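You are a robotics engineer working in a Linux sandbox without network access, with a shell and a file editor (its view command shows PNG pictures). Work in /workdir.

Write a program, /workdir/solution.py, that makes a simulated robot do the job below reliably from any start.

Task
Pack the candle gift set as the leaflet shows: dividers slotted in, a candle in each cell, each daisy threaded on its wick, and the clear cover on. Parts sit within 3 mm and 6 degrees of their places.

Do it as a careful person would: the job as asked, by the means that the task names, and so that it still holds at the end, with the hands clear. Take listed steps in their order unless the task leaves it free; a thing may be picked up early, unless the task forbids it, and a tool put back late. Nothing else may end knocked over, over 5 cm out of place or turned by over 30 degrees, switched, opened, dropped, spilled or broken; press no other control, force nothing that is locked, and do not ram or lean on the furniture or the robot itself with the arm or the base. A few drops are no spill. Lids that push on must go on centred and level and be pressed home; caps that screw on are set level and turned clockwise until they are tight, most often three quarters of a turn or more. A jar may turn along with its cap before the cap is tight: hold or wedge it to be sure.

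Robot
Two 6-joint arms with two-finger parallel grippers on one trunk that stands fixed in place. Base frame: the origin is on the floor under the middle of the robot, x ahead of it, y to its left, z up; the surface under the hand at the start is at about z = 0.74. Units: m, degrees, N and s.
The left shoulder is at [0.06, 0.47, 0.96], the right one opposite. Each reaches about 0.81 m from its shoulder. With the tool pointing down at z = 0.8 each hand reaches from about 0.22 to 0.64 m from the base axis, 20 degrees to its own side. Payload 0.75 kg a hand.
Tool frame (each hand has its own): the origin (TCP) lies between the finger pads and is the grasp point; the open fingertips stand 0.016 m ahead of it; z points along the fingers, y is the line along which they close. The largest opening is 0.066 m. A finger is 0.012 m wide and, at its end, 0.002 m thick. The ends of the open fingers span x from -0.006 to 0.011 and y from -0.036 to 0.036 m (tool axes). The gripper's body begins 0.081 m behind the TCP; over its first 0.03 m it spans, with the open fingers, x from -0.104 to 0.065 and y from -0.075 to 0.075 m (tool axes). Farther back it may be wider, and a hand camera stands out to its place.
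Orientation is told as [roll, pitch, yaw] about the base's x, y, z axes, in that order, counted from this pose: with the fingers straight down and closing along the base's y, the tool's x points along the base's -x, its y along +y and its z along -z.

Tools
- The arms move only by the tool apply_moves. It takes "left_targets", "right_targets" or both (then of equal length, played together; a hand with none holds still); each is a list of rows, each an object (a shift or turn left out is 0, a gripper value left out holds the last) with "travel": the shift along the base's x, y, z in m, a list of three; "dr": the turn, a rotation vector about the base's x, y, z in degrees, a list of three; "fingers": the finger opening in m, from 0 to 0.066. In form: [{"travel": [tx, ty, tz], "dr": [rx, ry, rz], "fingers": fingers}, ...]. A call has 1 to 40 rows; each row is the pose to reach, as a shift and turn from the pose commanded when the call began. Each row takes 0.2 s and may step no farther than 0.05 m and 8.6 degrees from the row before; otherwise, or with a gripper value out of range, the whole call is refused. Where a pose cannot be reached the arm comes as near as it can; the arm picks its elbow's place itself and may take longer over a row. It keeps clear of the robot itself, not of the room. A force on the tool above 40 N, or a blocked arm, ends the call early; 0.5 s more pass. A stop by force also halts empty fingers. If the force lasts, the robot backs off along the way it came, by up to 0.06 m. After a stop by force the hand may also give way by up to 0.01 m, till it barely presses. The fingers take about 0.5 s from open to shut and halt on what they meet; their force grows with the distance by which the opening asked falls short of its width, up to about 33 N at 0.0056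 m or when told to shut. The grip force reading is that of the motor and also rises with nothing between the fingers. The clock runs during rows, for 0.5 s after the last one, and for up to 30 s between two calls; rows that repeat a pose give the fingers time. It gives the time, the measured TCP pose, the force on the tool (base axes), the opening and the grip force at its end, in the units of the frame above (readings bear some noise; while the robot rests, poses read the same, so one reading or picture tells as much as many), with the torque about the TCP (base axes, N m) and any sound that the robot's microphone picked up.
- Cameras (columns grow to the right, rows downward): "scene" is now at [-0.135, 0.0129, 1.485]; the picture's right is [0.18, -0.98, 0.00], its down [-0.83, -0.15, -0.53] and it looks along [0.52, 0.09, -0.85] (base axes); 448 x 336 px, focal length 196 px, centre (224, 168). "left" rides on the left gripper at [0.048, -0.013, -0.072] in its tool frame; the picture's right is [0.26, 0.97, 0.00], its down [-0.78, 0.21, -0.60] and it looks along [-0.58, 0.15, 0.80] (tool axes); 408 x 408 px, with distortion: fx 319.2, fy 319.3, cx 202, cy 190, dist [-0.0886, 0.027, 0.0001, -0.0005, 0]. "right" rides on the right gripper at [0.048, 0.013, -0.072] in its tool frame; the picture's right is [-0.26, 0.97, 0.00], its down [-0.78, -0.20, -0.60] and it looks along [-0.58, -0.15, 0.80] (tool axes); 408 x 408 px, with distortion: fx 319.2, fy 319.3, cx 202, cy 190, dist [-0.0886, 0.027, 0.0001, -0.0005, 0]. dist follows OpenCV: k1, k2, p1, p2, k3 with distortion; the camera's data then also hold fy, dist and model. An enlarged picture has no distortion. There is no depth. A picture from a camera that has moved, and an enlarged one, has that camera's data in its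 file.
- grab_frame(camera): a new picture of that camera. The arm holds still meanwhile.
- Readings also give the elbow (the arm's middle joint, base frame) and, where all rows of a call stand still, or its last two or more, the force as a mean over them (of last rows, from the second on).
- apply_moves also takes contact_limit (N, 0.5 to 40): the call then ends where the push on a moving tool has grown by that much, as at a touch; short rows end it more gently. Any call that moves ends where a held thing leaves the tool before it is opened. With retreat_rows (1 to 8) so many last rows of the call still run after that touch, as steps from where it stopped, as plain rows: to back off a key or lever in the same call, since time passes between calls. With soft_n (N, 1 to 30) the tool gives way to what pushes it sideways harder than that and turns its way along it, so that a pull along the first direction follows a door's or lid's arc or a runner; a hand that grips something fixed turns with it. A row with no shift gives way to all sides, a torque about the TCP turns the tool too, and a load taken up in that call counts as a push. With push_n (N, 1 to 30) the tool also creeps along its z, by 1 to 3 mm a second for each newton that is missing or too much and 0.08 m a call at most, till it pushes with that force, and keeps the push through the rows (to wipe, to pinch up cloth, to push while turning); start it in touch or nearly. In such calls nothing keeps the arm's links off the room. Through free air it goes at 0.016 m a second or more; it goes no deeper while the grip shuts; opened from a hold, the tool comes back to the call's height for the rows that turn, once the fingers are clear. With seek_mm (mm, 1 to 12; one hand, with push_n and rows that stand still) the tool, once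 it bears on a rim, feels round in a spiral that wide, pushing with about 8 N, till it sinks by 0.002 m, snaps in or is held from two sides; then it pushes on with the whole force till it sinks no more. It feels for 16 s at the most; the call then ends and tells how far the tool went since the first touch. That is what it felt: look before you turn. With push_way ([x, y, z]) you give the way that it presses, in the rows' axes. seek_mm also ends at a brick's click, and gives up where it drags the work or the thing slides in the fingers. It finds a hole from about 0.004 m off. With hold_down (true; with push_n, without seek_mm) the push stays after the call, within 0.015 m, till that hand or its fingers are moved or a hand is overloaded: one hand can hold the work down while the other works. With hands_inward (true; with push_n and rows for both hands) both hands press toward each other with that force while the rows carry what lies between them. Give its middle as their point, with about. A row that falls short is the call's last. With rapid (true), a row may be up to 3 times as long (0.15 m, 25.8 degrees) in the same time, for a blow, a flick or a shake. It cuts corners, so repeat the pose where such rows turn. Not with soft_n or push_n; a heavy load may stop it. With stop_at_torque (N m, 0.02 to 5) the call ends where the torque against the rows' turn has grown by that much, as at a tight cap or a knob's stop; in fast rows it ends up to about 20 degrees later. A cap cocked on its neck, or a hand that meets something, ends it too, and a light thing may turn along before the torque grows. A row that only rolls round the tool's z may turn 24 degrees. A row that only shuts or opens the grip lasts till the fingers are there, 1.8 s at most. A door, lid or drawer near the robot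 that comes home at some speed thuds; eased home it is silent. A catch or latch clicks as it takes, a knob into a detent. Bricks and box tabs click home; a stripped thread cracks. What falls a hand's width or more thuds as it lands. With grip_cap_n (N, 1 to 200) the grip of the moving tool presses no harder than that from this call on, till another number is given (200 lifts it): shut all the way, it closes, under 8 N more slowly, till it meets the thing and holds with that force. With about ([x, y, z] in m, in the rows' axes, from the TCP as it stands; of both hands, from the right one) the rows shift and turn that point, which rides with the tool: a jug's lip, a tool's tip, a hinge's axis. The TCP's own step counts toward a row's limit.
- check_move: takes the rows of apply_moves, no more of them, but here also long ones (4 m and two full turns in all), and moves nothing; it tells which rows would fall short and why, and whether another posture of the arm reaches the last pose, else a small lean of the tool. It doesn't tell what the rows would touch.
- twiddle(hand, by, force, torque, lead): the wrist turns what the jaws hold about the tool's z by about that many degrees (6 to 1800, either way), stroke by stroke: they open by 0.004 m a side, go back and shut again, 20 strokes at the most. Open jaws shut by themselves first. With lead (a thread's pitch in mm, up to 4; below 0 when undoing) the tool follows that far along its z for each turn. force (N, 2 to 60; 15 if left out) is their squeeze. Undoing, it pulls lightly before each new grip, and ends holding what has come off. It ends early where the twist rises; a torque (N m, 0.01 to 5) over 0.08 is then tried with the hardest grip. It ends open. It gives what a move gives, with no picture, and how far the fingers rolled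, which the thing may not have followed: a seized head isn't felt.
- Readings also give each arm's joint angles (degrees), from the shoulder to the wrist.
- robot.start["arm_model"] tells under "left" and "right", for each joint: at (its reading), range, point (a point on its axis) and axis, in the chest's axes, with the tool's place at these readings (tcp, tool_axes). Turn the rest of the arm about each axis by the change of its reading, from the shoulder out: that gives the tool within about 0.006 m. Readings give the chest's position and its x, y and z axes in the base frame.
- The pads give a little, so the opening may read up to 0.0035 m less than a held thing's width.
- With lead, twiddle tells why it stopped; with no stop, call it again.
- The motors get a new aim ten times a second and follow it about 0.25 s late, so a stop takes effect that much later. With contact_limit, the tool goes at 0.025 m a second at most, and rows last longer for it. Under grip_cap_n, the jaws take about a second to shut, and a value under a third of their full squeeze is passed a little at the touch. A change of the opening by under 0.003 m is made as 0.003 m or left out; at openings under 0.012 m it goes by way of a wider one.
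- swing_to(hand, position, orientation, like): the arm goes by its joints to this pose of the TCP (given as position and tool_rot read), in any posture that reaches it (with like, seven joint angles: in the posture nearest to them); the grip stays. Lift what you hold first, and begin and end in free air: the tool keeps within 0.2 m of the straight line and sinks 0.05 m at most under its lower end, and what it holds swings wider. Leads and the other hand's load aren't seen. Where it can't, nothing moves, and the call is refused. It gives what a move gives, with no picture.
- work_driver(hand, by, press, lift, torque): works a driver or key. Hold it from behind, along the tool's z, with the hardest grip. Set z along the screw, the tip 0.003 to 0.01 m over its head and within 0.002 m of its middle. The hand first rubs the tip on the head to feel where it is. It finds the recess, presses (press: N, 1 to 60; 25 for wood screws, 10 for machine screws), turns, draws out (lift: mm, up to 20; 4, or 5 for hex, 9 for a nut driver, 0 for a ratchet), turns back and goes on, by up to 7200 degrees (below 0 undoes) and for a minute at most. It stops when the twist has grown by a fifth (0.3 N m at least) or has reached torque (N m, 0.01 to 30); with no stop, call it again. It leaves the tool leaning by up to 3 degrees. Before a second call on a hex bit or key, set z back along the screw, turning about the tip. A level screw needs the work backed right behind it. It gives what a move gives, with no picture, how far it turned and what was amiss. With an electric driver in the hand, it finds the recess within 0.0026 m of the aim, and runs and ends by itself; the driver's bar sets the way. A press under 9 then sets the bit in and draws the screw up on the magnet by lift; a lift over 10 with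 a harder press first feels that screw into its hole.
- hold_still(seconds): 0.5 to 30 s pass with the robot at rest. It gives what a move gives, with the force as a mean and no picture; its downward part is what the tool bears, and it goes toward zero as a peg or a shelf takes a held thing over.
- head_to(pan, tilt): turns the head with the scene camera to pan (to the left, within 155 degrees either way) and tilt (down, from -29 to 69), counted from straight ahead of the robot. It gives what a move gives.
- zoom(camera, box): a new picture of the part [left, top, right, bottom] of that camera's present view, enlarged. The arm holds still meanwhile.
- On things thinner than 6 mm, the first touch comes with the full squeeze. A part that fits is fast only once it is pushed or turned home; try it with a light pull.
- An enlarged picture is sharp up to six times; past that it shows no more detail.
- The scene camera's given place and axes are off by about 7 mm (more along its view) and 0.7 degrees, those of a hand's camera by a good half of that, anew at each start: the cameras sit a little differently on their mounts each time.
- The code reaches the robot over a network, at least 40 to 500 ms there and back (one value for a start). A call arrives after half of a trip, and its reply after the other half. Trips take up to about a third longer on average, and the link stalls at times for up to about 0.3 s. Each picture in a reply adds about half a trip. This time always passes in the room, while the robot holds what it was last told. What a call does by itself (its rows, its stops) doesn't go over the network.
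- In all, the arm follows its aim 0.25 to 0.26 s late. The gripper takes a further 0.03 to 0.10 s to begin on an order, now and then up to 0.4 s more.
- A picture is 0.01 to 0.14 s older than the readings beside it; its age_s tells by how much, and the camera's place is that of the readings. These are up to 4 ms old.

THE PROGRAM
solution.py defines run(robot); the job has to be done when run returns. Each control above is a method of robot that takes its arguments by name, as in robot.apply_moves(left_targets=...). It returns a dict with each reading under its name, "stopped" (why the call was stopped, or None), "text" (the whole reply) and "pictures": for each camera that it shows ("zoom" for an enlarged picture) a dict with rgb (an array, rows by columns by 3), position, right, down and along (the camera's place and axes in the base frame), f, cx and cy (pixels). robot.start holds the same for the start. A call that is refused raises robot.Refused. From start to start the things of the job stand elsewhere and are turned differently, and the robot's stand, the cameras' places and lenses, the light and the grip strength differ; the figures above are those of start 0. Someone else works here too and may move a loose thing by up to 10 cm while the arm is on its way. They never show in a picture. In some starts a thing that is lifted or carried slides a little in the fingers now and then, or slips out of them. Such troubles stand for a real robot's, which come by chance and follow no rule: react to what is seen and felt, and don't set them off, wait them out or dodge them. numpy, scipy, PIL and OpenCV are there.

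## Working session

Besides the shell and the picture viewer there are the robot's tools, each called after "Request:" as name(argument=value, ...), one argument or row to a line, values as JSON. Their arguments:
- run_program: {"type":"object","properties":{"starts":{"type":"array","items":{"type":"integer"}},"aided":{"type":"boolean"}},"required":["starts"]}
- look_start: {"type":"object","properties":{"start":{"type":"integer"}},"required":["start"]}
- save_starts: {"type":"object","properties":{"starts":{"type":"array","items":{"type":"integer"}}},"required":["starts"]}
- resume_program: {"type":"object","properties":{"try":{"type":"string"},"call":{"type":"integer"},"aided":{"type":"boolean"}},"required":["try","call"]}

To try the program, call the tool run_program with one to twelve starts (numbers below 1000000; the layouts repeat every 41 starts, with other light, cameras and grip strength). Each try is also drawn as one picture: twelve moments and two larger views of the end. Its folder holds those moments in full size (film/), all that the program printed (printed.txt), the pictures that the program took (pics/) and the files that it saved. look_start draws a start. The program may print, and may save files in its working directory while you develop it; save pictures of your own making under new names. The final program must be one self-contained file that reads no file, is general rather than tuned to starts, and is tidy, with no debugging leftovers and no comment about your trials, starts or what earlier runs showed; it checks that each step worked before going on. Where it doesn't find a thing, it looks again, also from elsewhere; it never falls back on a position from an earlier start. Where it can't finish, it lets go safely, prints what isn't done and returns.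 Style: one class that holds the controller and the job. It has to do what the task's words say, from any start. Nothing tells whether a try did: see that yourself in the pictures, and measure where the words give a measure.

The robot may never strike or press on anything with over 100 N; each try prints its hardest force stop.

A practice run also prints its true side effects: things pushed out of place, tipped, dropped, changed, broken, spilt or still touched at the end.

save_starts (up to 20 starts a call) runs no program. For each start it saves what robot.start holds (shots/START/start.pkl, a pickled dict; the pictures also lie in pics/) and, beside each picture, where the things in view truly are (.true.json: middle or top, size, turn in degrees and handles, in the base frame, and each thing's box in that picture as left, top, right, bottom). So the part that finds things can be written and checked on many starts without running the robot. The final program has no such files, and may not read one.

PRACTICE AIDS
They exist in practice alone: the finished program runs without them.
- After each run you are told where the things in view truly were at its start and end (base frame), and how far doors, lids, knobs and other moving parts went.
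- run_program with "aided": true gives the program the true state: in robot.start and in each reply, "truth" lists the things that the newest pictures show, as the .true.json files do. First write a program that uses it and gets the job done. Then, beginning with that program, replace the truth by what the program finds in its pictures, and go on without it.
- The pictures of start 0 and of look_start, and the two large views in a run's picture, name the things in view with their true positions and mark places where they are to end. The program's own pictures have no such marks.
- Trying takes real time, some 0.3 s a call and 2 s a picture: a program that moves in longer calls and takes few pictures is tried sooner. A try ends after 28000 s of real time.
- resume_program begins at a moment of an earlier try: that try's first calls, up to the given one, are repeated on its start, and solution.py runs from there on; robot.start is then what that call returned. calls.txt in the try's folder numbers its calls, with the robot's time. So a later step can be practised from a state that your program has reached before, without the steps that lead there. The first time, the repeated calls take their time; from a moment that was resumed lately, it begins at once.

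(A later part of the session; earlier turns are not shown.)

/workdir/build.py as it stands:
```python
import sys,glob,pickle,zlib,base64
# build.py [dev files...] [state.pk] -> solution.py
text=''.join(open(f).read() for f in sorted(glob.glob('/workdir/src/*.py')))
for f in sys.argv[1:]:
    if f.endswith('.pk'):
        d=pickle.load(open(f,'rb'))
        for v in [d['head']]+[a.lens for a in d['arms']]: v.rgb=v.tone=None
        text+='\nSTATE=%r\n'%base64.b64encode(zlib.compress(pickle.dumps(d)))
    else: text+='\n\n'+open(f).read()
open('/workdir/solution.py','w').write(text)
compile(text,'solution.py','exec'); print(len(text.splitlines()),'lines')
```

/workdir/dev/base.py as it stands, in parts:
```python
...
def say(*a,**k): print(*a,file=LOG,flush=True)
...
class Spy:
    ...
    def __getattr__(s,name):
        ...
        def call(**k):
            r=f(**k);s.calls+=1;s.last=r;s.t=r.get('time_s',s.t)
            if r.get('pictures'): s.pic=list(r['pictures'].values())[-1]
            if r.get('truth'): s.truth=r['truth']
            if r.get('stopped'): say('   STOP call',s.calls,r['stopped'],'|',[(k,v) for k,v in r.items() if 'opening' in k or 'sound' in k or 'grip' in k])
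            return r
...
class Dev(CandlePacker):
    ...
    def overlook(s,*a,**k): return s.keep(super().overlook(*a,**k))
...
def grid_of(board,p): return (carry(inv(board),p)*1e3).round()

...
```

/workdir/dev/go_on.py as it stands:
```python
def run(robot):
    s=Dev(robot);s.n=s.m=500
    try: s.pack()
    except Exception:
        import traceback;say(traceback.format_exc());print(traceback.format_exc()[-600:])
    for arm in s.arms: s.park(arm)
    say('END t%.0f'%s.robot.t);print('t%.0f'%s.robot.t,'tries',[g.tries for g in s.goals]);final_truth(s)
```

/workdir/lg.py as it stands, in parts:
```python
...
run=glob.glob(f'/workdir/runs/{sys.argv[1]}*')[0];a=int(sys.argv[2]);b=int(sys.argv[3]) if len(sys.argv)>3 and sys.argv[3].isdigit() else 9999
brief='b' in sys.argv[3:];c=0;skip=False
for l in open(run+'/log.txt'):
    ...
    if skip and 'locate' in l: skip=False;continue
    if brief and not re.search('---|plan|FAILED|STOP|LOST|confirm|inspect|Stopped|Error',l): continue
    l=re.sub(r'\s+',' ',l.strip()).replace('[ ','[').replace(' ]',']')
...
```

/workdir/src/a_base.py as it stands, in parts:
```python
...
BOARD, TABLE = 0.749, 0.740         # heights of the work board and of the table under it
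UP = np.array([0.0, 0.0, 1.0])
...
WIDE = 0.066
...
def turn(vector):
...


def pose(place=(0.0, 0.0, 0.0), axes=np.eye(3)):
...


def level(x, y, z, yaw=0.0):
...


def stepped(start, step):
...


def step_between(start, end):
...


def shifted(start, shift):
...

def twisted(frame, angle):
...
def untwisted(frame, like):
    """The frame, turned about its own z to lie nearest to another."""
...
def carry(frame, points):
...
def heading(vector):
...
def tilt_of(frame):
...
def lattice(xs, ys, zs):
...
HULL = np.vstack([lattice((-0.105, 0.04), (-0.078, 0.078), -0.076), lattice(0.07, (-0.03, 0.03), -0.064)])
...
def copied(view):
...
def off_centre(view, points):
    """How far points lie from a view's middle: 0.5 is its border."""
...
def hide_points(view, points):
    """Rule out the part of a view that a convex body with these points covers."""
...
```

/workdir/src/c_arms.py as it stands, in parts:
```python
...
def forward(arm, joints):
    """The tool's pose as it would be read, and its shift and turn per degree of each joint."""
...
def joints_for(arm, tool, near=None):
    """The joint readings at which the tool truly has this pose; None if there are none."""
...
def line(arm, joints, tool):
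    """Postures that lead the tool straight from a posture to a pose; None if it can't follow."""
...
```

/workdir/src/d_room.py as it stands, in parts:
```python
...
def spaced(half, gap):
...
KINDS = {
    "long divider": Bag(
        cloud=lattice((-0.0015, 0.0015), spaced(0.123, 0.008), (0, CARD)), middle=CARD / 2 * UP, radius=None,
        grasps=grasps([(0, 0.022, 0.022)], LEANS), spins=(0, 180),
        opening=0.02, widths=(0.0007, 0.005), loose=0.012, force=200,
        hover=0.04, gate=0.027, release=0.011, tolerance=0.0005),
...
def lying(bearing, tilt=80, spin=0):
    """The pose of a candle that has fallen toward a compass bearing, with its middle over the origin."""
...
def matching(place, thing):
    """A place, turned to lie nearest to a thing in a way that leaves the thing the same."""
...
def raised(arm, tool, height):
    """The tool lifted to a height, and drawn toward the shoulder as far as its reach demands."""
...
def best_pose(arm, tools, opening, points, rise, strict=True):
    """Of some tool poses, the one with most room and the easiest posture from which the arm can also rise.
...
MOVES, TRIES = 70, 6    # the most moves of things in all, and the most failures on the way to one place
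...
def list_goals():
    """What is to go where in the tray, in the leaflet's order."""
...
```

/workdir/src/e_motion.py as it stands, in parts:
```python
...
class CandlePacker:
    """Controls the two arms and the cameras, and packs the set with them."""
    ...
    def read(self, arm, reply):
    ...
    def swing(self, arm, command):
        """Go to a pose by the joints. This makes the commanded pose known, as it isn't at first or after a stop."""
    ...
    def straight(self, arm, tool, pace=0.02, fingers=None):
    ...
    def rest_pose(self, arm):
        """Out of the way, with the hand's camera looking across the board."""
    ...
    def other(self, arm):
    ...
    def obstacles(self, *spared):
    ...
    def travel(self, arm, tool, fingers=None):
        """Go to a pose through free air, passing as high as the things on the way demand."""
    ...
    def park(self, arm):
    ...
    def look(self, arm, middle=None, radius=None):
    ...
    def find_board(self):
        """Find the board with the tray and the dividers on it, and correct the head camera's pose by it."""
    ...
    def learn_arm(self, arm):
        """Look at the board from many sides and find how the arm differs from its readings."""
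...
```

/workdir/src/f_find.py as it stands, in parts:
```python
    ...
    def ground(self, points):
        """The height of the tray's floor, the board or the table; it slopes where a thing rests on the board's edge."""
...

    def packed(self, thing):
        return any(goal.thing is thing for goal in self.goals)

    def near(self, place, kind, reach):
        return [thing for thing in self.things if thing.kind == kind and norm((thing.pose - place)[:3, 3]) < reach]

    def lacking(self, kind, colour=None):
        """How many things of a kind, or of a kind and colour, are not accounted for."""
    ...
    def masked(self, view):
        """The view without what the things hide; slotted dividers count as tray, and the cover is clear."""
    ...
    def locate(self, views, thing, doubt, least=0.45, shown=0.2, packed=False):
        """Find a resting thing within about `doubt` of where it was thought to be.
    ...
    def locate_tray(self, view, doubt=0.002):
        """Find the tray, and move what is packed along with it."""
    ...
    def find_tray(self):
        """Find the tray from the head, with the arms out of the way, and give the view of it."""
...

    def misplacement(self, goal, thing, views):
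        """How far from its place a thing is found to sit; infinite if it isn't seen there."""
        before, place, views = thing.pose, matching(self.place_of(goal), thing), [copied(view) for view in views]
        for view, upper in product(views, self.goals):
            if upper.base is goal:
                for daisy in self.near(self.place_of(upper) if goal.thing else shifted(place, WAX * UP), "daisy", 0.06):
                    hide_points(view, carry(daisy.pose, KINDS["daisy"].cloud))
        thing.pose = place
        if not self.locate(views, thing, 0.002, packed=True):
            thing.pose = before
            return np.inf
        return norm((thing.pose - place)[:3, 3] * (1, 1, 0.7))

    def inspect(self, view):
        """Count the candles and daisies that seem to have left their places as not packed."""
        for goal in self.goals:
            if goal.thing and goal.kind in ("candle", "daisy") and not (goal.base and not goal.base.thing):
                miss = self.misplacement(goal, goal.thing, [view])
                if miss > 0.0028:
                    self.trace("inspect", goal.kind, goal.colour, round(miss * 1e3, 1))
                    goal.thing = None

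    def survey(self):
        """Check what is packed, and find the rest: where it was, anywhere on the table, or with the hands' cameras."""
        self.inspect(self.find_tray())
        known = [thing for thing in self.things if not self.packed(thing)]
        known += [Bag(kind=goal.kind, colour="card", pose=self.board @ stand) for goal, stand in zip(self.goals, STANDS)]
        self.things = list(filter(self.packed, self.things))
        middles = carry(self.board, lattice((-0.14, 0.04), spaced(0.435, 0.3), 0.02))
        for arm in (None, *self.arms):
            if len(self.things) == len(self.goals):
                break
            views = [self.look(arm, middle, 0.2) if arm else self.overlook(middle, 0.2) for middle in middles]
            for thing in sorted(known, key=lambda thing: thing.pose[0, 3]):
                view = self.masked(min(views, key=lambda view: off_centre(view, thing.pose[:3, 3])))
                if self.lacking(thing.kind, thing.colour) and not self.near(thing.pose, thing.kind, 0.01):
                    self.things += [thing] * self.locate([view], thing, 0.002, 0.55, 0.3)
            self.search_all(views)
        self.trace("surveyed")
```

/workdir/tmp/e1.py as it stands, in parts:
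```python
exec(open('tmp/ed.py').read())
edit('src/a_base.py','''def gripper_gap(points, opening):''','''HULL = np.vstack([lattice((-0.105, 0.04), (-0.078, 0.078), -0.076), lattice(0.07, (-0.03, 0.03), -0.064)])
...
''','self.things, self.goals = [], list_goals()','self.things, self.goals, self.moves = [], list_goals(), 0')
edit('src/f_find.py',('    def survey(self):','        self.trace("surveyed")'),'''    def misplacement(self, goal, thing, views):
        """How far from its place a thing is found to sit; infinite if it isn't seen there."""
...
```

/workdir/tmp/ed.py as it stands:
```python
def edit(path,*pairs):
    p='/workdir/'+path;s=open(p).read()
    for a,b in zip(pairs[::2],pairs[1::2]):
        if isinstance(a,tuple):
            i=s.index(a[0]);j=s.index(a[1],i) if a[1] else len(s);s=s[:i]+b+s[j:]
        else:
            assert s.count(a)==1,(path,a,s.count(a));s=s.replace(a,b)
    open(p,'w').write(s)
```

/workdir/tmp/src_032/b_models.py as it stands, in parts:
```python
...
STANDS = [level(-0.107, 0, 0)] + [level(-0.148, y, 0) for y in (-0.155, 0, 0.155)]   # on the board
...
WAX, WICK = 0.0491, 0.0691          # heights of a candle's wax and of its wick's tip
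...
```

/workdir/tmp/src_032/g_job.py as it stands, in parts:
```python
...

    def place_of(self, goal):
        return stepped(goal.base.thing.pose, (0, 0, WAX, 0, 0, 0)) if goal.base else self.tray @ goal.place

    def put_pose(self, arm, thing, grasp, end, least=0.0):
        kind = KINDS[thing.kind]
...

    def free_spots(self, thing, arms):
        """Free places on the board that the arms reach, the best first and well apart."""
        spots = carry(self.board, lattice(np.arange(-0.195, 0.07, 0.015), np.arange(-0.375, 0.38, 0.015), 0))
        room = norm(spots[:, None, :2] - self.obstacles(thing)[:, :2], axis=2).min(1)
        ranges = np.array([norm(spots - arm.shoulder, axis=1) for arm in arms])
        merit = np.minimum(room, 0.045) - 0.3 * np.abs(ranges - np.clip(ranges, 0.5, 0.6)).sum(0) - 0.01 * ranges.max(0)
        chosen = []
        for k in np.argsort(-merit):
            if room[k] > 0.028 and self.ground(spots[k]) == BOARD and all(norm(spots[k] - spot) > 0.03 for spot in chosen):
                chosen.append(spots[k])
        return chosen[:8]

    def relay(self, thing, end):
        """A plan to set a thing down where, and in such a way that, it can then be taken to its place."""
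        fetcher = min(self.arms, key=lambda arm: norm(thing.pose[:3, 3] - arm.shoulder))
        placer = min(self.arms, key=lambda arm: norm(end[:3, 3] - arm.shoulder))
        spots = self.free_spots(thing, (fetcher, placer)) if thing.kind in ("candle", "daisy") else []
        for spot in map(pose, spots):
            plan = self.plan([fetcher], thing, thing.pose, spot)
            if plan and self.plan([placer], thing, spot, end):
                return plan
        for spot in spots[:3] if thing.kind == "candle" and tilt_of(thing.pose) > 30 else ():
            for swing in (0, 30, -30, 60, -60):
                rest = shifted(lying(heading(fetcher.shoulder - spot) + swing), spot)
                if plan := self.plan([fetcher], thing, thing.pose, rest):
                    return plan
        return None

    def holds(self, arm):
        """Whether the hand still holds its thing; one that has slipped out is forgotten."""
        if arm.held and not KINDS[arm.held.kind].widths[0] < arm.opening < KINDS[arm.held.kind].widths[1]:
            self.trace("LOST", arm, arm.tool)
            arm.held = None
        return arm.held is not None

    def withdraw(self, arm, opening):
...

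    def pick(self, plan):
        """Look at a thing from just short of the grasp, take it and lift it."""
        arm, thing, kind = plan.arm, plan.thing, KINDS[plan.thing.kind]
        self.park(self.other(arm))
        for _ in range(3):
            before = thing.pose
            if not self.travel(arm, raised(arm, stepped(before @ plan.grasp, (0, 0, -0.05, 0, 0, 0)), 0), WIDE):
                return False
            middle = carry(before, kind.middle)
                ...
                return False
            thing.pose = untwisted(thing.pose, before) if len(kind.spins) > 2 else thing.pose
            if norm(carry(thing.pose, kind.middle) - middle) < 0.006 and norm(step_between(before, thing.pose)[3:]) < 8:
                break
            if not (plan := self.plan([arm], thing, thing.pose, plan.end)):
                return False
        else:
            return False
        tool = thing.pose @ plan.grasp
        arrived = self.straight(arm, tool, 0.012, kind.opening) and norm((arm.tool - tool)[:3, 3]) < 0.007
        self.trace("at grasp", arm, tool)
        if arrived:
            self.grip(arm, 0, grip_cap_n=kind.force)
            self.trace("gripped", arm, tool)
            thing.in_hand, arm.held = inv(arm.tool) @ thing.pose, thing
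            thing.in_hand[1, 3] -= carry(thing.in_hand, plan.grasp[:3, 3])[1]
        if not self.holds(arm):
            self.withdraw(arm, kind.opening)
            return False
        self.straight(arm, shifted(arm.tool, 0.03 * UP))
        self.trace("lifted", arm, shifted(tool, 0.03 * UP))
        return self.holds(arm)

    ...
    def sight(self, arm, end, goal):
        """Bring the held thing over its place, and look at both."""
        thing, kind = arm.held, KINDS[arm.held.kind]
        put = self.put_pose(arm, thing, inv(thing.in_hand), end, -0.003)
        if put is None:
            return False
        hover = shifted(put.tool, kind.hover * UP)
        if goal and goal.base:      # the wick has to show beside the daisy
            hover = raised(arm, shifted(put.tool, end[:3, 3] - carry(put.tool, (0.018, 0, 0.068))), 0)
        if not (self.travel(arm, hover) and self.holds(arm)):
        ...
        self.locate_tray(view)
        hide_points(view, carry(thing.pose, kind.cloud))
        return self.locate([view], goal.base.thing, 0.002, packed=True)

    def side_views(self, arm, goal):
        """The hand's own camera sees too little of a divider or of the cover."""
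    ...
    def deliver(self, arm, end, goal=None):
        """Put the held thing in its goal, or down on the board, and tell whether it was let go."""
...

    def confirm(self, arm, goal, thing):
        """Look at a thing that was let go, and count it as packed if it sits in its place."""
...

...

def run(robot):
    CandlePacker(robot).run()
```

```bash
cd /workdir; cat > tmp/e2.py <<'E'
exec(open('tmp/ed.py').read())
edit('src/f_find.py',('    def misplacement(','            views = [self.look(arm, middle, 0.2)'),'''    def misplacement(self, goal, thing, views):
        """How far from its place a thing is found to sit; infinite if it isn't seen there."""
        before, place, views = thing.pose, matching(self.place_of(goal), thing), [copied(view) for view in views]
        for view, daisy in product(views, self.things):
            if (thing.kind, daisy.kind) == ("candle", "daisy"):
                hide_points(view, carry(daisy.pose, KINDS["daisy"].cloud))
        thing.pose = place
        if not self.locate(views, thing, 0.002, packed=True):
            thing.pose = before
            return np.inf
        return norm((thing.pose - place)[:3, 3] * (1, 1, 0.7))

    def inspect(self, view):
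        """Keep the packed things that are still seen; those that seem to have shifted no longer count as packed."""
        kept = []
        for goal in self.goals:
            if goal.thing:
                checked = goal.kind == "candle" or goal.base and goal.base.thing
                miss = self.misplacement(goal, goal.thing, [view]) if checked else 0
                kept += [goal.thing] if np.isfinite(miss) else []
                if miss > 0.0028:
                    self.trace("inspect", goal.kind, goal.colour, round(miss * 1e3, 1))
                    goal.thing = None
        return kept

    def survey(self):
        """Check what is packed, and find the rest: where it was, anywhere on the table, or with the hands' cameras."""
        view = self.find_tray()
        known = self.things + [Bag(kind=goal.kind, colour="card", pose=self.board @ stand) for goal, stand in zip(self.goals, STANDS)]
        self.things = self.inspect(view)
        middles = carry(self.board, lattice((-0.14, 0.04), spaced(0.435, 0.3), 0.02))
        for arm in (None, *self.arms):
            if len(self.things) == len(self.goals):
                break
''','''                view = self.masked(min(views, key=lambda view: off_centre(view, thing.pose[:3, 3])))
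                if self.lacking(thing.kind, thing.colour) and not self.near(thing.pose, thing.kind, 0.01):
                    self.things += [thing] * self.locate([view], thing, 0.002, 0.55, 0.3)
''','''                if self.lacking(thing.kind, thing.colour) and not self.near(thing.pose, thing.kind, 0.01):
                    view = self.masked(min(views, key=lambda view: off_centre(view, thing.pose[:3, 3])))
                    self.things += [thing] * self.locate([view], thing, 0.002, 0.55, 0.3)
''','''    def packed(self''','''    def place_of(self, goal):
        return stepped(goal.base.thing.pose, (0, 0, WAX, 0, 0, 0)) if goal.base else self.tray @ goal.place

    def packed(self''','''        return [thing for thing in self.things if thing.kind == kind and norm((thing.pose - place)[:3, 3]) < reach]
''','''        """The things of a kind whose middles lie within reach of where one at this place would have it."""
        return [thing for thing in self.things
                if thing.kind == kind and norm(carry(thing.pose - place, KINDS[kind].middle)) < reach]
''')
edit('src/g_job.py',('    def place_of(','    def free_spots'),'''    def put_pose(self, arm, thing, grasp, end, strict=True):
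        kind = KINDS[thing.kind]
        tools = [twisted(shifted(end, max(kind.release, 0) * UP), spin) @ grasp for spin in kind.spins]
        return best_pose(arm, tools, kind.loose, self.obstacles(thing), kind.hover, strict)

    def plan(self, arms, thing, start, end):
        """The best arm and grasp to take a thing from one pose to another; flat grasps are for fallen things."""
        kind, points, plans = KINDS[thing.kind], self.obstacles(thing), []
        for arm, grasp in product(arms, kind.grasps):
            put = (tilt_of(grasp) > 130 or tilt_of(start) > 10) and self.put_pose(arm, thing, grasp, end)
            pick = put and best_pose(arm, [twisted(start, spin) @ grasp for spin in kind.spins], kind.opening, points, 0.045)
            if pick:
                plans.append(Bag(arm=arm, thing=thing, grasp=inv(start) @ pick.tool, end=end, tools=[pick.tool, put.tool],
                                 merit=pick.merit + put.merit - 4e-5 * (180 - tilt_of(grasp))))
        return max(plans, key=lambda plan: plan.merit, default=None)

''',('    def pick(self, plan):','        tool = thing.pose @ plan.grasp'),'''    def size_up(self, plan):
        """Look at a thing from just short of the grasp; gives the plan for it as it truly lies, or None."""
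        arm, thing, kind = plan.arm, plan.thing, KINDS[plan.thing.kind]
        self.park(self.other(arm))
        for _ in range(3):
            before, middle = thing.pose, carry(thing.pose, kind.middle)
            if not (plan and self.travel(arm, raised(arm, stepped(before @ plan.grasp, (0, 0, -0.05, 0, 0, 0)), 0), WIDE)):
                break
            if not (self.locate([self.look(arm, middle, kind.radius)], thing, 0.005) or self.locate([self.look(arm)], thing, 0.015)):
                break
            thing.pose = untwisted(thing.pose, before) if len(kind.spins) > 2 else thing.pose
            if norm(carry(thing.pose, kind.middle) - middle) < 0.006 and norm(step_between(before, thing.pose)[3:]) < 8:
                return plan
            plan = self.plan([arm], thing, thing.pose, plan.end)
        return None

    def pick(self, plan):
        """Take a thing and lift it."""
        arm, thing, kind = plan.arm, plan.thing, KINDS[plan.thing.kind]
''','''            thing.in_hand, arm.held = inv(arm.tool) @ thing.pose, thing
''','''            thing.in_hand, thing.source, arm.held = inv(arm.tool) @ thing.pose, thing.pose, thing
''','inv(thing.in_hand), end, -0.003)','inv(thing.in_hand), end, False)','''        hide_points(view, carry(thing.pose, kind.cloud))
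        return self.locate([view], goal.base.thing, 0.002, packed=True)
''','''        return self.misplacement(goal.base, goal.base.thing, [view]) < 0.006
''',('    def confirm(','\n\ndef run(robot)'),'''    def put_back(self, arm):
        """Set the held thing down where it was taken from: by sight, or else by the arm's readings alone."""
        if self.holds(arm) and not self.deliver(arm, arm.held.source) and self.holds(arm):
            thing, kind = arm.held, KINDS[arm.held.kind]
            tool = thing.source @ inv(thing.in_hand)
            self.travel(arm, shifted(tool, 0.03 * UP))
            self.straight(arm, tool, 0.008)
            arm.held = None
            self.withdraw(arm, kind.loose)

    def confirm(self, arm, goal, thing):
        """Look at a thing in its place, and count it as packed if it sits well there."""
        view = self.look(arm)
        self.locate_tray(view)
        if goal.base:
            thing.pose = matching(self.place_of(goal), thing)
            self.misplacement(goal.base, goal.base.thing, [view])
        miss = self.misplacement(goal, thing, [view] + self.side_views(arm, goal))
        self.trace("confirm", round(miss * 1e3, 1), (step_between(matching(self.place_of(goal), thing), thing.pose) * [1e3, 1e3, 1e3, 1, 1, 1]).round(1))
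        if miss < (0.0019 if goal.kind == "candle" and goal.tries < 2 else 0.0025):
            goal.thing = thing
        return goal.thing is thing

    # ------------------------------------------------------------------------ the whole job

    def choose(self, goal):
        """A plan that takes a thing to a goal or to a spot from which it can get there, or that clears the place."""
        end = self.place_of(goal)
        things = [thing for thing in self.near(end, goal.kind, 0.04) if not self.packed(thing)] or [
            thing for thing in self.things if (thing.kind, thing.colour) == (goal.kind, goal.colour) and not self.packed(thing)]
        things.sort(key=lambda thing: (tilt_of(thing.pose) > 10, norm((thing.pose - end)[:3, 3])))
        shift = goal.tries // 2 % max(len(things), 1)
        for thing in things[shift:] + things[:shift]:
            if plan := thing.colour == goal.colour and self.plan(self.arms, thing, thing.pose, end):
                return plan, True
            if plan := self.relay(thing, end):
                return plan, False
        return None, False

    def carry_out(self, plan, goal):
        """Take a thing to its goal or, without one, to the plan's spot, and tell whether that worked."""
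        arm, thing = plan.arm, plan.thing
        self.trace("plan", thing.kind, thing.colour, arm.hand, "direct" if goal else "relay", grid_of(self.board, thing.pose[:3, 3]), round(tilt_of(thing.pose)))
        if not (plan := self.size_up(plan)):
            return False
        if goal and norm((thing.pose - plan.end)[:3, 3]) < 0.004 and self.confirm(arm, goal, thing):
            return True
        if not self.pick(plan):
            return False
        for attempt in range(4):
            if self.deliver(arm, self.place_of(goal) if goal else plan.end, goal):
                return not goal or self.confirm(arm, goal, thing)
            if not self.holds(arm):
                return False
            if attempt == 1:
                self.find_tray()
        self.put_back(arm)
        return False

    def pack(self, kinds):
        """Bring all things of some kinds to their places, in the leaflet's order."""
        self.survey()
        while goals := [goal for goal in self.goals if goal.kind in kinds and not goal.thing]:
            goal = min((goal for goal in goals if goal.kind == goals[0].kind), key=lambda goal: goal.tries)
            self.moves += 1
            if goal.tries >= TRIES or self.moves > MOVES:
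                raise RuntimeError(f"a {goal.kind} could not be brought to its place")
            self.trace("move")
            plan, direct = self.choose(goal)
            if not (plan and self.carry_out(plan, goal if direct else None)):
                self.trace("FAILED", goal.kind, goal.colour, goal.tries)
                goal.tries += 1
                if plan:
                    plan.arm.failures += plan.tools
                self.survey()

    def run(self):
        try:
            for arm in self.arms:
                self.swing(arm, self.rest_pose(arm))
            self.find_board()
            for arm in self.arms:
                self.learn_arm(arm)
                self.park(arm)
            for stage in range(2, len(KINDS) + 1):
                self.pack(list(KINDS)[:stage])
        except (RuntimeError, self.robot.Refused) as trouble:
            print("Stopped:", trouble)
        for arm in self.arms if self.board is not None else ():
            self.put_back(arm)
            self.park(arm)
        undone = [f"{goal.colour} {goal.kind}" for goal in self.goals if not goal.thing]
        print("Not packed: " + ", ".join(undone)[:60] if undone else "The gift set is packed.")
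''')
edit('dev/go_on.py','''    try: s.pack()
''','''    s.moves=getattr(s,'moves',0)
    for a in s.arms: a.failures=getattr(a,'failures',[])
    if globals().get('RESET'):
        for g in s.goals: g.tries=0
    try:
        first=list(KINDS).index([g for g in s.goals if not g.thing][0].kind)
        for stage in range(first+1,len(KINDS)+1): s.pack(list(KINDS)[:stage])
''')
E
python3 tmp/e2.py; echo 'RESET=1' > dev/reset.py
cat > tmp/plans.py <<'E'
# offline: is there a plan for every thing of the shown layouts?
exec(open('load.py').read())
import copy
class S(CandlePacker):
    def trace(s,*a): pass
d0=pickle.load(open('runs/032_start6/state0430.pk','rb'))
import os
print(sorted(os.listdir('shots')));print(json.load(open(sorted(glob.glob('shots/6/pics/*scene*true.json')+glob.glob('shots/6/*scene*true.json'))[0])).__repr__()[:1500])
E
python3 tmp/plans.py
```

```text
['0', '1', '10', '11', '12', '13', '14', '15', '16', '17', '18', '19', '2', '3', '4', '5', '6', '7', '8', '9']
{'time_s': 0.0, 'things': [{'name': 'long divider', 'centre': [0.406, 0.18, 0.766], 'size': [0.246, 0.003, 0.034], 'yaw': -90.0, 'tilt': 0, 'foot_top_z': [0.749, 0.783], 'box': [157, 143, 218, 153]}, {'name': 'short divider', 'centre': [0.365, 0.335, 0.766], 'size': [0.122, 0.003, 0.034], 'yaw': -90.0, 'tilt': 0, 'foot_top_z': [0.749, 0.783], 'box': [131, 150, 163, 157]}, {'name': 'short divider', 'centre': [0.365, 0.18, 0.766], 'size': [0.122, 0.003, 0.034], 'yaw': -90.0, 'tilt': 0, 'foot_top_z': [0.749, 0.783], 'box': [170, 153, 201, 160]}, {'name': 'short divider', 'centre': [0.365, 0.025, 0.766], 'size': [0.122, 0.003, 0.034], 'yaw': -90.0, 'tilt': 0, 'foot_top_z': [0.749, 0.783], 'box': [209, 155, 240, 163]}, {'name': 'ivory tulip candle', 'centre': [0.567, -0.036, 0.783], 'size': [0.044, 0.043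, 0.069], 'yaw': 87.0, 'tilt': 0, 'foot_top_z': [0.749, 0.818], 'box': [237, 113, 248, 127]}, {'name': 'orange wax daisy', 'centre': [0.288, 0.327, 0.751], 'size': [0.027, 0.027, 0.009], 'yaw': 93.0, 'tilt': 33, 'foot_top_z': [0.74, 0.763], 'box': [142, 169, 149, 176]}, {'name': 'ivory tulip candle', 'centre': [0.503, -0.096, 0.783], 'size': [0.044, 0.043, 0.069], 'yaw': -165.0, 'tilt': 0, 'foot_top_z': [0.749, 0.818], 'box': [251, 124, 262, 139]}, {'name': 'teal wax daisy', 'centre': [0.411, 0.389, 0.753], 'size': [0.027, 0.027, 0.009], 'yaw': 176.0, 'tilt': 0, 'foot_top_z': [0.749, 0.758], 'box': [135, 143, 142, 149]}, {'name': 'ivory tulip candle', 'centre': [0.638, -0.249, 0.75
```

```bash
cd /workdir; cat > tmp/plans.py <<'E'
# offline: is there a plan for every thing of the shown layouts?
exec(open('load.py').read())
import copy
class S(CandlePacker):
    def trace(s,*a): pass
d0=pickle.load(open('runs/032_start6/state0430.pk','rb'))
for n in map(int,sys.argv[1:]):
    T={}
    for f in glob.glob(f'shots/{n}/**/*true.json',recursive=True):
        for t in json.load(open(f))['things']: T[t['name'],tuple(t['centre'])]=t
    T=list(T.values());s=S.__new__(S);s.__dict__.update(copy.deepcopy(d0));s.goals=list_goals();s.things=[]
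    for a in s.arms: a.failures=[];a.errors=a.errors.copy();a.errors[6:9]=0
    ld=[t for t in T if t['name']=='long divider'][0];s.board=s.tray=level(ld['centre'][0]+.107,ld['centre'][1],BOARD)
    s.things=[Bag(kind=g.kind,colour='card',pose=s.board@st) for g,st in zip(s.goals,STANDS)]
    for t in T:
        c=np.array(t['centre']);w=t['name'].split()
        if 'candle' in t['name']: s.things.append(Bag(kind='candle',colour=w[0],pose=level(*c[:2],t['foot_top_z'][0]) if t['tilt']<10 else shifted(lying(0 if t['tilt']<70 else t['yaw'],t['tilt']),np.r_[c[:2],s.ground(c)])))
        if 'daisy' in t['name']: s.things.append(Bag(kind='daisy',colour=w[0],pose=level(*c[:2],t['foot_top_z'][0]) if t['tilt']<10 else pose(c+(.002,0,-.004),turn((0,-t['tilt'],0)))))
        if 'cover' in t['name']: s.things.append(Bag(kind='cover',colour='ribbon',pose=level(*c[:2],t['foot_top_z'][0],t['yaw']+90)))
    if s.lacking('cover'): s.things.append(Bag(kind='cover',colour='ribbon',pose=s.board@level(-.08,.37,0)))
    o=[];t0=time.process_time()
    for g in s.goals:
        for k in range(4):
            if g.base and not g.base.thing: break
            p,direct=s.choose(g)
            if not p: o.append('NONE(%s %s lack%d)'%(g.kind,g.colour,s.lacking(g.kind,g.colour)));break
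            o.append('%s%s%s%d/%d'%(g.kind[0]+g.kind[1],p.arm.hand[0].upper(),'' if direct else '~',180-tilt_of(p.tools[0]),180-tilt_of(p.tools[1])));p.thing.pose=p.end
            if direct: g.thing=p.thing;break
    print(n,s.board[:2,3],'%.0fs'%(time.process_time()-t0),' '.join(o),flush=True)
E
(python3 tmp/plans.py 0 1 2 3 4 5 6 7 8 9 > tmp/p1.txt &  python3 tmp/plans.py 10 11 12 13 14 15 16 17 18 19 > tmp/p2.txt; wait); cat tmp/p1.txt tmp/p2.txt
```

```text
0 [0.51 0.08] 4s loL14/14 shL21/21 shL21/21 shL0/0 caR28/28 caR28/28 caR~14/14 caL21/21 caL21/21 caR~14/14 caL21/21 caR~0/0 caL21/21 caR~0/0 caL0/0 caR~0/0 caL21/21 daL35/35 daL21/21 daL7/7 daL28/28 NONE(daisy pink lack1) NONE(daisy orange lack1) coL21/21
1 [0.51 0.18] 4s loL0/0 shL0/0 shL0/0 shL0/0 caL14/14 caL28/28 caL28/28 caR~21/21 caL21/21 caR~7/7 caL21/21 caL21/21 caR~0/0 caL0/0 caR~0/0 caL21/21 daL0/0 daL7/7 daL0/0 daL0/0 NONE(daisy pink lack1) NONE(daisy orange lack1) coL0/0
2 [0.46 0.23] 4s loL0/0 shL0/0 shL0/0 shL0/0 caL7/7 caL0/0 caL28/28 caL21/21 caR~14/14 caL28/28 caR~0/0 caL21/21 NONE(candle ivory lack1) caL21/21 daL0/0 daL0/0 daL0/0 daL0/0 daL0/0 coL0/0
3 [0.51 0.13] 5s loL0/0 shL7/7 shL0/0 shL0/0 caR35/35 caR28/28 caL35/35 caL28/28 caR~0/0 caL28/28 caR~10/31 caL5/74 caR~35/45 caL0/0 caR~7/7 caL21/21 NONE(daisy orange lack2) daL14/14 daL0/0 daL0/0 daL0/0 NONE(daisy orange lack2) coL7/7
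4 [0.51 0.18] 3s loL0/0 shL0/0 shL0/0 shL0/0 caL35/35 caL28/28 caL45/45 caL28/28 caR~14/14 caL28/28 caL21/21 caR~0/0 caL0/0 caL45/45 daR35/35 NONE(daisy pink lack2) daL0/0 daL0/0 NONE(daisy pink lack2) NONE(daisy orange lack1) coL0/0
5 [0.51 0.28] 3s loL0/0 shL0/0 shL0/0 shL0/0 caR~35/35 caL0/0 caL0/0 caL28/28 caL14/14 caL28/28 caR~0/0 caL14/14 caR~21/21 caL7/7 caL0/0 NONE(daisy orange lack2) daL0/0 daL0/0 daL0/0 daL0/0 NONE(daisy orange lack2) coL0/0
6 [0.51 0.18] 4s loL0/0 shL0/0 shL0/0 shL0/0 caL28/28 caL28/28 caL45/45 caL45/45 caR~21/21 caL21/21 caR~20/59 caL21/21 NONE(candle ivory lack1) caR~0/0 caL21/21 daL3/30 daL7/7 daL7/7 daL21/21 daL0/0 coL0/0
7 [0.51 0.13] 5s loL0/0 shL7/7 shL0/0 shL0/0 caL35/35 caL28/28 caR~21/21 caR~14/14 caL21/21 caL21/21 caL45/45 caR~7/7 caL28/28 caR~0/0 caL0/0 caR~0/0 caL21/21 NONE(daisy orange lack2) daL28/28 daR~0/0 daL0/0 daL28/10 daL0/0 NONE(daisy orange lack2) coL7/7
8 [0.51 0.18] 4s loL0/0 shL0/0 shL0/0 shL0/0 caL45/45 caR35/35 caL28/28 caR~21/21 caL21/21 caR~0/0 caL21/21 caR~34/59 caL21/21 NONE(candle ivory lack1) caR~0/0 caL21/21 daL0/0 daL14/14 daL0/0 daL35/35 daL0/0 coL0/0
9 [0.51 0.18] 3s loL0/0 shL0/0 shL0/0 shL0/0 caL14/14 caL28/28 caL14/14 caR~28/28 caL21/21 caL28/28 caR~34/59 caL21/21 NONE(candle ivory lack1) caL45/45 daL0/0 daL7/7 daL0/0 daL0/0 daL0/0 coL0/0
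10 [0.51 0.08] 4s loL14/14 shL21/21 shL7/7 shL0/0 caR28/28 caR21/21 caR~14/14 caL28/28 caR28/28 caR~7/7 caL28/28 caR~0/0 caL28/28 caR~0/0 caL28/28 caR~0/0 caL21/21 daR21/21 daL21/21 daL14/14 daR~0/0 daL7/7 NONE(daisy pink lack1) NONE(daisy orange lack1) coL21/21
11 [0.51 0.08] 3s loL14/14 shL21/21 shL7/7 shL0/0 caR28/28 caR21/21 caR~14/14 caL28/28 caL45/45 caR~0/0 caL28/28 caR~34/59 caL28/28 NONE(candle ivory lack1) caR~0/0 caL21/21 daR21/21 daL21/21 daL7/7 daL28/28 daL0/0 coL21/21
12 [0.51 0.18] 4s loL0/0 shL0/0 shL0/0 shL0/0 caL28/28 caL28/28 caR~21/21 caL21/21 caL35/35 caR~14/14 caL21/21 caR~0/0 caL21/21 caR~0/0 caL0/0 caL45/45 daL0/0 daL7/7 daL0/0 daL14/14 NONE(daisy pink lack1) NONE(daisy orange lack1) coL0/0
13 [0.51 0.18] 3s loL0/0 shL0/0 shL0/0 shL0/0 caL14/14 caR35/35 caL35/35 caL21/21 caL35/35 caR~0/0 caL21/21 caR~24/59 caL0/0 caR~14/14 caL21/21 daL0/0 daL14/14 daL0/0 NONE(daisy teal lack1) NONE(daisy pink lack1) daL28/28 coL0/0
14 [0.51 0.18] 3s loL0/0 shL7/7 shL0/0 shL0/0 caL14/14 caL28/28 caL14/14 caL45/45 caR~21/21 caL21/21 caR~14/14 caL21/21 caR~24/59 caL0/0 caL45/45 daL28/28 daL7/7 daL0/0 NONE(daisy teal lack1) daL0/0 NONE(daisy orange lack1) coL0/0
15 [0.51 0.18] 4s loL0/0 shL0/0 shL0/0 shL0/0 caL28/28 caL0/0 caR~21/21 caL21/21 caL21/21 caL35/35 caR~5/29 caL37/45 NONE(candle ivory lack1) caR~0/0 caL21/21 daL0/0 daL7/7 daL0/0 daL7/7 daL0/0 coL0/0
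16 [0.51 0.08] 4s loL14/14 shL21/21 shL7/7 shL0/0 caR28/28 caR21/21 caR~14/14 caL21/21 caR28/28 caR~0/0 caL21/21 caR~0/0 caL21/21 NONE(candle ivory lack1) caR~0/0 caL21/21 daL21/21 daL22/21 daL28/28 daR~0/0 daL7/7 daL0/0 coL21/21
17 [0.51 0.08] 5s loL14/14 shL21/21 shL7/7 shL0/0 caR28/28 caR28/28 caR~7/7 caL28/28 caL45/45 caR~0/0 caL28/28 caR~29/15 caL5/74 caR~35/45 caL0/0 caR~0/0 caL21/21 daR28/28 daL21/21 daL7/7 daL0/30 NONE(daisy pink lack1) NONE(daisy orange lack1) coL21/21
18 [0.51 0.18] 4s loL0/0 shL0/0 shL0/0 shL0/0 caR~21/21 caL14/14 caL28/28 caL45/45 caL45/45 caL28/28 caR~0/0 caL21/21 caR~0/0 caL0/0 caR~7/7 caL21/21 daL28/28 daL7/7 daL0/0 daL21/21 NONE(daisy pink lack1) NONE(daisy orange lack1) coL0/0
19 [0.51 0.08] 8s loL14/14 shL21/21 shL7/7 shL0/0 caR28/28 caR28/28 caR~0/0 caL28/28 caR28/28 caR~0/0 caL28/28 caR~0/0 caL28/28 caR~59/31 caR~31/31 caR~31/31 caR~31/31 caL21/21 daL28/28 daL28/28 daL21/21 NONE(daisy teal lack1) daR~0/0 daL0/0 coL21/21
```

```bash
cd /workdir; cat > tmp/e3.py <<'E'
exec(open('tmp/ed.py').read())
edit('src/g_job.py',('    def relay(self','    def holds('),'''    def relay(self, thing, end):
        """A plan to set a thing down within reach of its place, or else upright, or else so that it can be stood up."""
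        fetchers = sorted(self.arms, key=lambda arm: norm(thing.pose[:3, 3] - arm.shoulder))
        placer = min(self.arms, key=lambda arm: norm(end[:3, 3] - arm.shoulder))
        for fetcher in fetchers if thing.kind in ("candle", "daisy") else ():
            for spot in self.free_spots(thing, (fetcher, placer)):
                plan = self.plan([fetcher], thing, thing.pose, spot)
                if plan and self.plan([placer], thing, spot, end):
                    return plan
            spots = self.free_spots(thing, [fetcher]) if tilt_of(thing.pose) > 10 else []
            for spot in spots:
                if plan := self.plan([fetcher], thing, thing.pose, spot):
                    return plan
            for spot, swing in product(spots[:3], (0, 30, -30, 60, -60)) if thing.kind == "candle" else ():
                rest = shifted(lying(heading(fetcher.shoulder - spot[:3, 3]) + swing), spot[:3, 3])
                plan = self.plan([fetcher], thing, thing.pose, rest)
                if plan and self.plan([fetcher], thing, rest, spot):
                    return plan
        return None

''','        return chosen[:8]','        return [pose(spot) for spot in chosen[:8]]')
E
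python3 tmp/e3.py; (python3 tmp/plans.py 3 6 8 9 11 > tmp/p1.txt &  python3 tmp/plans.py 13 14 15 17 19 > tmp/p2.txt; wait); cat tmp/p1.txt tmp/p2.txt | sed 's/NONE([a-z 0-9]*)//g; s/lo.*shL0.0//; s/da.*//'; python3 build.py dev/base.py dev/reset.py dev/go_on.py runs/032_start6/state0430.pk
```

```text
3 [0.51 0.13] 7s  caR35/35 caR28/28 caL35/35 caL28/28 caR~0/0 caL28/28 caR~10/10 caR~35/45 caL28/28 caR~35/45 caL0/0 caR~7/7 caL21/21  
6 [0.51 0.18] 4s  caL28/28 caL28/28 caL45/45 caL45/45 caR~21/21 caL21/21 caR~20/59 caL21/21  caR~0/0 caL21/21 
8 [0.51 0.18] 4s  caL45/45 caR35/35 caL28/28 caR~21/21 caL21/21 caR~0/0 caL21/21 caR~34/59 caL21/21  caR~0/0 caL21/21 
9 [0.51 0.18] 3s  caL14/14 caL28/28 caL14/14 caR~28/28 caL21/21 caL28/28 caR~34/59 caL21/21  caL45/45 
11 [0.51 0.08] 4s  caR28/28 caR21/21 caR~14/14 caL28/28 caL45/45 caR~0/0 caL28/28 caR~34/59 caL28/28  caR~0/0 caL21/21 
13 [0.51 0.18] 3s  caL14/14 caR35/35 caL35/35 caL21/21 caL35/35 caR~0/0 caL21/21 caR~24/59 caL0/0 caR~14/14 caL21/21 
14 [0.51 0.18] 4s  caL14/14 caL28/28 caL14/14 caL45/45 caR~21/21 caL21/21 caR~14/14 caL21/21 caR~24/59 caL0/0 caL45/45 
15 [0.51 0.18] 7s  caL28/28 caL0/0 caR~21/21 caL21/21 caL21/21 caL35/35 caR~5/5 caR~35/45 caL21/21  caR~0/0 caL21/21 
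17 [0.51 0.08] 7s  caR28/28 caR28/28 caR~7/7 caL28/28 caL45/45 caR~0/0 caL28/28 caR~17/10 caR~35/45 caL28/28 caR~35/45 caL0/0 caR~0/0 caL21/21 
19 [0.51 0.08] 7s  caR28/28 caR28/28 caR~0/0 caL28/28 caR28/28 caR~0/0 caL28/28 caR~0/0 caL28/28 caR~38/5 caR~35/45 caL28/28 caL21/21 
1701 lines
```

Request:
resume_program(
  try="032_start6",
  call=430,
  aided=true,
)

```text
start 6: the program ran to its end; ended at 754 s after 107 calls; force stops 0; side effects: none; picture: runs/035_start6/film.png
truly, at the start (base frame, m): long divider middle [0.406, 0.18, 0.766], turned -90.0 degrees; short divider middle [0.365, 0.335, 0.766], turned -90.0 degrees; short divider middle [0.365, 0.18, 0.766], turned -90.0 degrees; short divider middle [0.365, 0.025, 0.766], turned -90.0 degrees; ivory tulip candle middle [0.567, -0.036, 0.783], turned 87.0 degrees; orange wax daisy middle [0.288, 0.327, 0.751], turned 93.0 degrees; ivory tulip candle middle [0.503, -0.096, 0.783], turned -165.0 degrees; teal wax daisy middle [0.411, 0.389, 0.753], turned 176.0 degrees; ivory tulip candle middle [0.638, -0.249, 0.759], turned -148.0 degrees; pink wax daisy middle [0.331, -0.041, 0.753], turned -25.0 degrees; lilac tulip candle middle [0.404, -0.195, 0.783], turned -2.0 degrees; lilac tulip candle middle [0.406, -0.111, 0.783], turned -51.0 degrees; ivory tulip candle middle [0.605, -0.109, 0.783], turned 147.0 degrees; pink wax daisy middle [0.305, 0.192, 0.753], turned -54.0 degrees; ivory tulip candle middle [0.41, -0.033, 0.783], turned -68.0 degrees; teal wax daisy middle [0.337, -0.124, 0.753], turned 131.0 degrees
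truly, at the end (base frame, m): long divider middle [0.513, 0.18, 0.771], turned -90.0 degrees; short divider middle [0.513, 0.242, 0.771], turned 0.0 degrees; short divider middle [0.512, 0.118, 0.771], turned 0.0 degrees; short divider middle [0.513, 0.18, 0.771], turned 0.0 degrees; ivory tulip candle middle [0.543, 0.149, 0.788], turned 74.0 degrees; orange wax daisy middle [0.288, 0.327, 0.751], turned 93.0 degrees; ivory tulip candle middle [0.543, 0.21, 0.788], turned -166.0 degrees; teal wax daisy middle [0.482, 0.149, 0.807], turned 72.0 degrees; ivory tulip candle middle [0.543, 0.273, 0.788], turned 105.0 degrees; pink wax daisy middle [0.482, 0.212, 0.807], turned 20.0 degrees; lilac tulip candle middle [0.482, 0.273, 0.788], turned 29.0 degrees; lilac tulip candle middle [0.544, 0.087, 0.788], turned -28.0 degrees; ivory tulip candle middle [0.481, 0.212, 0.788], turned -165.0 degrees; pink wax daisy middle [0.543, 0.149, 0.807], turned -57.0 degrees; ivory tulip candle middle [0.483, 0.148, 0.788], turned -60.0 degrees; teal wax daisy middle [0.543, 0.209, 0.807], turned 160.0 degrees
Traceback (most recent call last):
  File "solution.py", line 1695, in run
    for stage in range(first+1,len(KINDS)+1): s.pack(list(KINDS)[:stage])
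                                              ~~~~~~^^^^^^^^^^^^^^^^^^^^^
  File "solution.py", line 1578, in pack
    raise RuntimeError(f"a {goal.kind} could not be brought to its place")
RuntimeError: a daisy could not be brought to its place

t751 tries [0, 0, 0, 0, 0, 0, 0, 0, 0, 0, 0, 0, 0, 0, 0, 0, 0, 6, 0]
```

```bash
cd /workdir; python3 lg.py 035 0 | head -30
```

```text
v500 tray 0.89 698 [0.08 0. -0.21] [-0.02 -0.03 -0.]
v500 locate 0.68 63 [1.08 0.45 -0.08] [0.04 0.12 8.56]
v500 locate 0.95 40 [0.03 -0.79 0.15] [0.01 -0.01 -0.13]
v500 locate 0.93 37 [-0.65 -0.15 0.04] [-0. 0. 0.58]
v500 locate 0.95 39 [0.73 -0.75 0.25] [-0. -0.01 -1.19]
v500 locate 0.93 38 [-1.06 -1.21 -0.04] [0.03 0. -0.84]
v500 locate 0.96 43 [-0.86 1.24 0.18] [0.01 0.02 0.28]
v500 locate 0.95 86 [-0.64 0.68 -0.04] [-0.02 0.05 0.31]
v500 locate 0.79 74 [1.76 0.51 0.01] [-0.07 0.09 -0.39]
v500 locate 0.74 75 [0.48 -0.13 -0.04] [-0.01 0.02 -0.]
v500 locate 0.97 98 [0.06 0.46 -0.1] [-0.01 0.04 -0.]
v500 locate 0.93 93 [0.03 0.17 -0.13] [-0.01 0.04 -0.]
v500 locate 0.90 91 [0.42 -0.49 -0.09] [-0.01 0.04 0.]
v500 locate 0.89 91 [0.86 -0.13 -0.01] [-0.01 0.03 -0.]
v503 locate 0.99 97 [0.17 -0.21 -0.24] [-1.52 -0.29 -1.92]
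v504 locate 0.85 211 [-0.17 -0.33 0.25] [-0.03 -0.03 -0.]
surveyed t0 da.or(-221, 147)T37 co.ri(-79, 391) lack 0 0 0
--- c439 t0
plan daisy orange left direct [-221. 147. -4.] 37
v509 locate 1.00 101 [-3.43 -0.86 3.74] [6.27 3.84 1.94]
c442 t667 left at grasp [-7.87 -1.53 22.78] [-1.12 -0.48 -0.51] lean 17 open 38.1 0.0 [-2.7, 2.8, 1.0]
FAILED daisy orange 0
v510 tray 0.89 698 [-0.03 0.06 -0.28] [-0.02 -0.02 0.01]
v510 locate 0.60 56 [1.22 0.42 0.08] [0.03 0.03 19.29]
v510 locate 0.97 39 [0.06 -0.82 0.13] [-0.01 -0.01 -0.14]
v510 locate 0.89 34 [-0.76 -0.15 0.07] [-0. -0.03 -0.04]
v510 locate 1.00 38 [0.67 -0.78 0.27] [-0.02 -0.01 0.65]
v510 locate 0.93 39 [-1.05 -1.21 -0.02] [0.03 -0. 0.03]
v510 locate 0.95 42 [-0.91 1.21 0.2] [0.01 -0.01 -0.33]
v510 locate 0.97 88 [-0.58 0.7 -0.04] [-0.02 0.03 0.36]
```

```bash
cd /workdir; sed -i "s/^    if brief and/    if 'locate' in l and lastscene: continue\n    lastscene=(lastscene or l.startswith('  FAILED')) and not l.startswith('---')\n    if brief and/; s/c=0;skip=False/c=0;skip=False;lastscene=True/" lg.py; python3 lg.py 035 0 | grep -E "grasp"; cat > tmp/t.py <<'E'
exec(open('load.py').read())
d=pickle.load(open('runs/035_start6/state0439.pk','rb'))
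s=CandlePacker.__new__(CandlePacker);s.__dict__.update(d)
arm=s.left
v=pickle.load(open('runs/035_start6/v509_left.pkl','rb'));print(v['joints'],v['tool'])
th=[t for t in s.things if t.kind=='daisy' and not s.packed(t)][0];g=[g for g in s.goals if not g.thing][0]
p=s.plan(s.arms,th,th.pose,s.place_of(g));tool=th.pose@p.grasp;j=joints_for(arm,tool);T=forward(arm,j)[0];print(j,T,carry(T,HULL).min(0),carry(T,(0,0,-.2)))
out,sh=pickle.load(open('runs/034_start6/chk.pk','rb'))
for T,j,t in sorted(out,key=lambda o:norm(o[0][:3,3]-T[:3,3]))[:25]: print(T[:3,3],carry(T,HULL).min(0)[0].round(3),carry(T,(0,0,-.2)),j.round(),t[-90:] if 'body' in t else '')
E
python3 tmp/t.py
```

```text
c442 t667 left at grasp [-7.87 -1.53 22.78] [-1.12 -0.48 -0.51] lean 17 open 38.1 0.0 [-2.7, 2.8, 1.0]
c458 t683 left at grasp [-7.3 -3.15 23.58] [-1.16 -0.92 -0.48] lean 10 open 38.4 0.1 [-2.9, 3.1, 1.7]
c474 t698 left at grasp [-7.67 -3.94 24.55] [-1.08 -0.75 -0.18] lean 10 open 39.3 0.1 [-2.2, 1.2, 2.5]
c490 t714 left at grasp [-8.31 -2.64 22.87] [-0.83 -0.84 -0.51] lean 11 open 38.1 0.2 [-2.9, 2.4, 2.1]
c506 t729 left at grasp [-6.99 -2.66 22.94] [-0.95 -0.72 -0.6] lean 11 open 38.1 0.0 [-2.7, 2.1, 2.0]
c522 t745 left at grasp [-8.13 -2.85 23.18] [-0.78 -0.89 -0.39] lean 12 open 38.1 0.1 [-3.1, 1.9, 2.9]
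[ 49.52   0.46 141.09 -25.55  37.91  40.82] [[-0.85  0.49  0.2   0.26]
 [ 0.52  0.84  0.15  0.33]
 [-0.1   0.23 -0.97  0.83]
 [ 0.    0.    0.    1.  ]]
[ 45.12  16.2  141.29 -38.23  23.91  51.75] [[-0.86  0.45  0.22  0.28]
 [ 0.49  0.86  0.14  0.32]
 [-0.13  0.22 -0.97  0.76]
 [ 0.    0.    0.    1.  ]] [0.2  0.19 0.81] [0.24 0.29 0.95]
[0.27 0.31 0.77] 0.208 [0.32 0.28 0.97] [ 37.  21. 127.  -1.  49.  88.] 
[0.29 0.3  0.77] 0.201 [0.27 0.38 0.96] [ 24.  13. 147.  70.  18. -80.] 
[0.27 0.29 0.77] 0.209 [0.3  0.39 0.94] [ 19.  19. 141.  60.  35. -55.] 
[0.3  0.34 0.76] 0.214 [0.3  0.34 0.96] [ 28.  17. 138.  -0.  23.  86.] 
[0.3  0.35 0.75] 0.218 [0.28 0.34 0.95] [ 30.  17. 141. -14.  18.  72.] 
[0.27 0.31 0.8 ] 0.165 [0.26 0.24 0.98] [ 50.  16. 131. -22.  50. -36.] 
[0.32 0.34 0.76] 0.193 [0.27 0.3  0.95] [  38.   19.  138.  -46.   25. -110.] 
[0.28 0.32 0.81] 0.217 [0.31 0.24 0.99] [ 42.  19. 123. -13.  62.  86.] 
[0.33 0.32 0.79] 0.236 [0.3  0.35 0.99] [ 27.  10. 138.   5.  21. 110.] 
[0.28 0.29 0.81] 0.177 [0.29 0.34 1.  ] [ 29.   7. 139.  25.  34. -98.] 
[0.24 0.29 0.78] 0.164 [0.23 0.29 0.98] [ 47.  10. 142.  -6.  26.  37.] 
[0.32 0.29 0.79] 0.229 [0.25 0.28 0.97] [ 45.  14. 138. -53.  24.  64.] 
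[0.24 0.31 0.8 ] 0.164 [0.26 0.31 1.  ] [ 39.   7. 140.   5.  37. 102.] 
[0.23 0.34 0.77] 0.162 [0.23 0.34 0.97] [ 38.   8. 149.  -0.  23.  36.] 
[0.23 0.33 0.78] 0.137 [0.24 0.33 0.98] [ 38.   7. 147.   3.  27. 137.]  from here; it does with the tool turned by [-3.0, 15.0, 0.0] degrees about the base axes)
[0.31 0.27 0.79] 0.177 [0.29 0.32 0.98] [  33.   12.  137.   27.   19. -148.] 
[0.27 0.26 0.8 ] 0.137 [0.26 0.36 0.97] [ 28.  10. 147.  80.  25.  97.] 
[0.22 0.3  0.77] 0.089 [0.22 0.31 0.97] [ 46.  10. 147.  -1.  21. -93.]  from here; it does with the tool turned by [23.0, 19.0, 0.0] degrees about the base axes)
[0.28 0.28 0.81] 0.172 [0.22 0.27 1.01] [ 51.   5. 140. -28.  31.   8.] 
[0.23 0.36 0.77] 0.183 [0.31 0.35 0.95] [ 26.  20. 136.  11.  47.  77.] 
[0.24 0.34 0.81] 0.178 [0.28 0.36 1.  ] [ 27.   4. 143.  16.  41.  25.] 
[0.31 0.29 0.81] 0.259 [0.37 0.25 1.  ] [ 35.  22. 113.   2.  64.  72.] 
[0.3  0.38 0.78] 0.208 [0.28 0.38 0.98] [ 22.   9. 146.  -6.  20. -56.] 
[0.32 0.25 0.77] 0.169 [0.26 0.24 0.96] [  49.   20.  132.  -41.   24. -136.] 
[0.25 0.37 0.8 ] 0.124 [0.26 0.4  1.  ] [  21.   -0.  150.   16.   29. -139.] 
```

```bash
cd /workdir; python3 - <<'E'
exec(open('tmp/ed.py').read())
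edit('dev/base.py',"            if r.get('stopped'):","            if 'out of reach' in r.get('text',''): say('   SHORT call',s.calls,[l[:260] for l in r['text'].splitlines() if 'out of reach' in l])\n            if r.get('stopped'):")
E
cat > dev/t36.py <<'E'
def run(robot):
    s=Dev(robot);s.n=s.m=500
    g=[g for g in s.goals if not g.thing][0];s.survey();p,_=s.choose(g);p=s.size_up(p);arm=p.arm;tool=p.thing.pose@p.grasp
    print(arm.joints,joints_for(arm,tool),line(arm,arm.joints,tool)[-1])
    s.straight(arm,tool,0.012,0.038);print(s.robot.last['text'][:600]);print(arm.command,forward(arm,arm.joints)[0])
    s.robot.hold_still(seconds=2);print(s.robot.last['text'][:200]);s.look(arm);s.overlook(tool[:3,3],0.2)
E
python3 build.py dev/base.py dev/t36.py runs/035_start6/state0439.pk
```

```text
1692 lines
```

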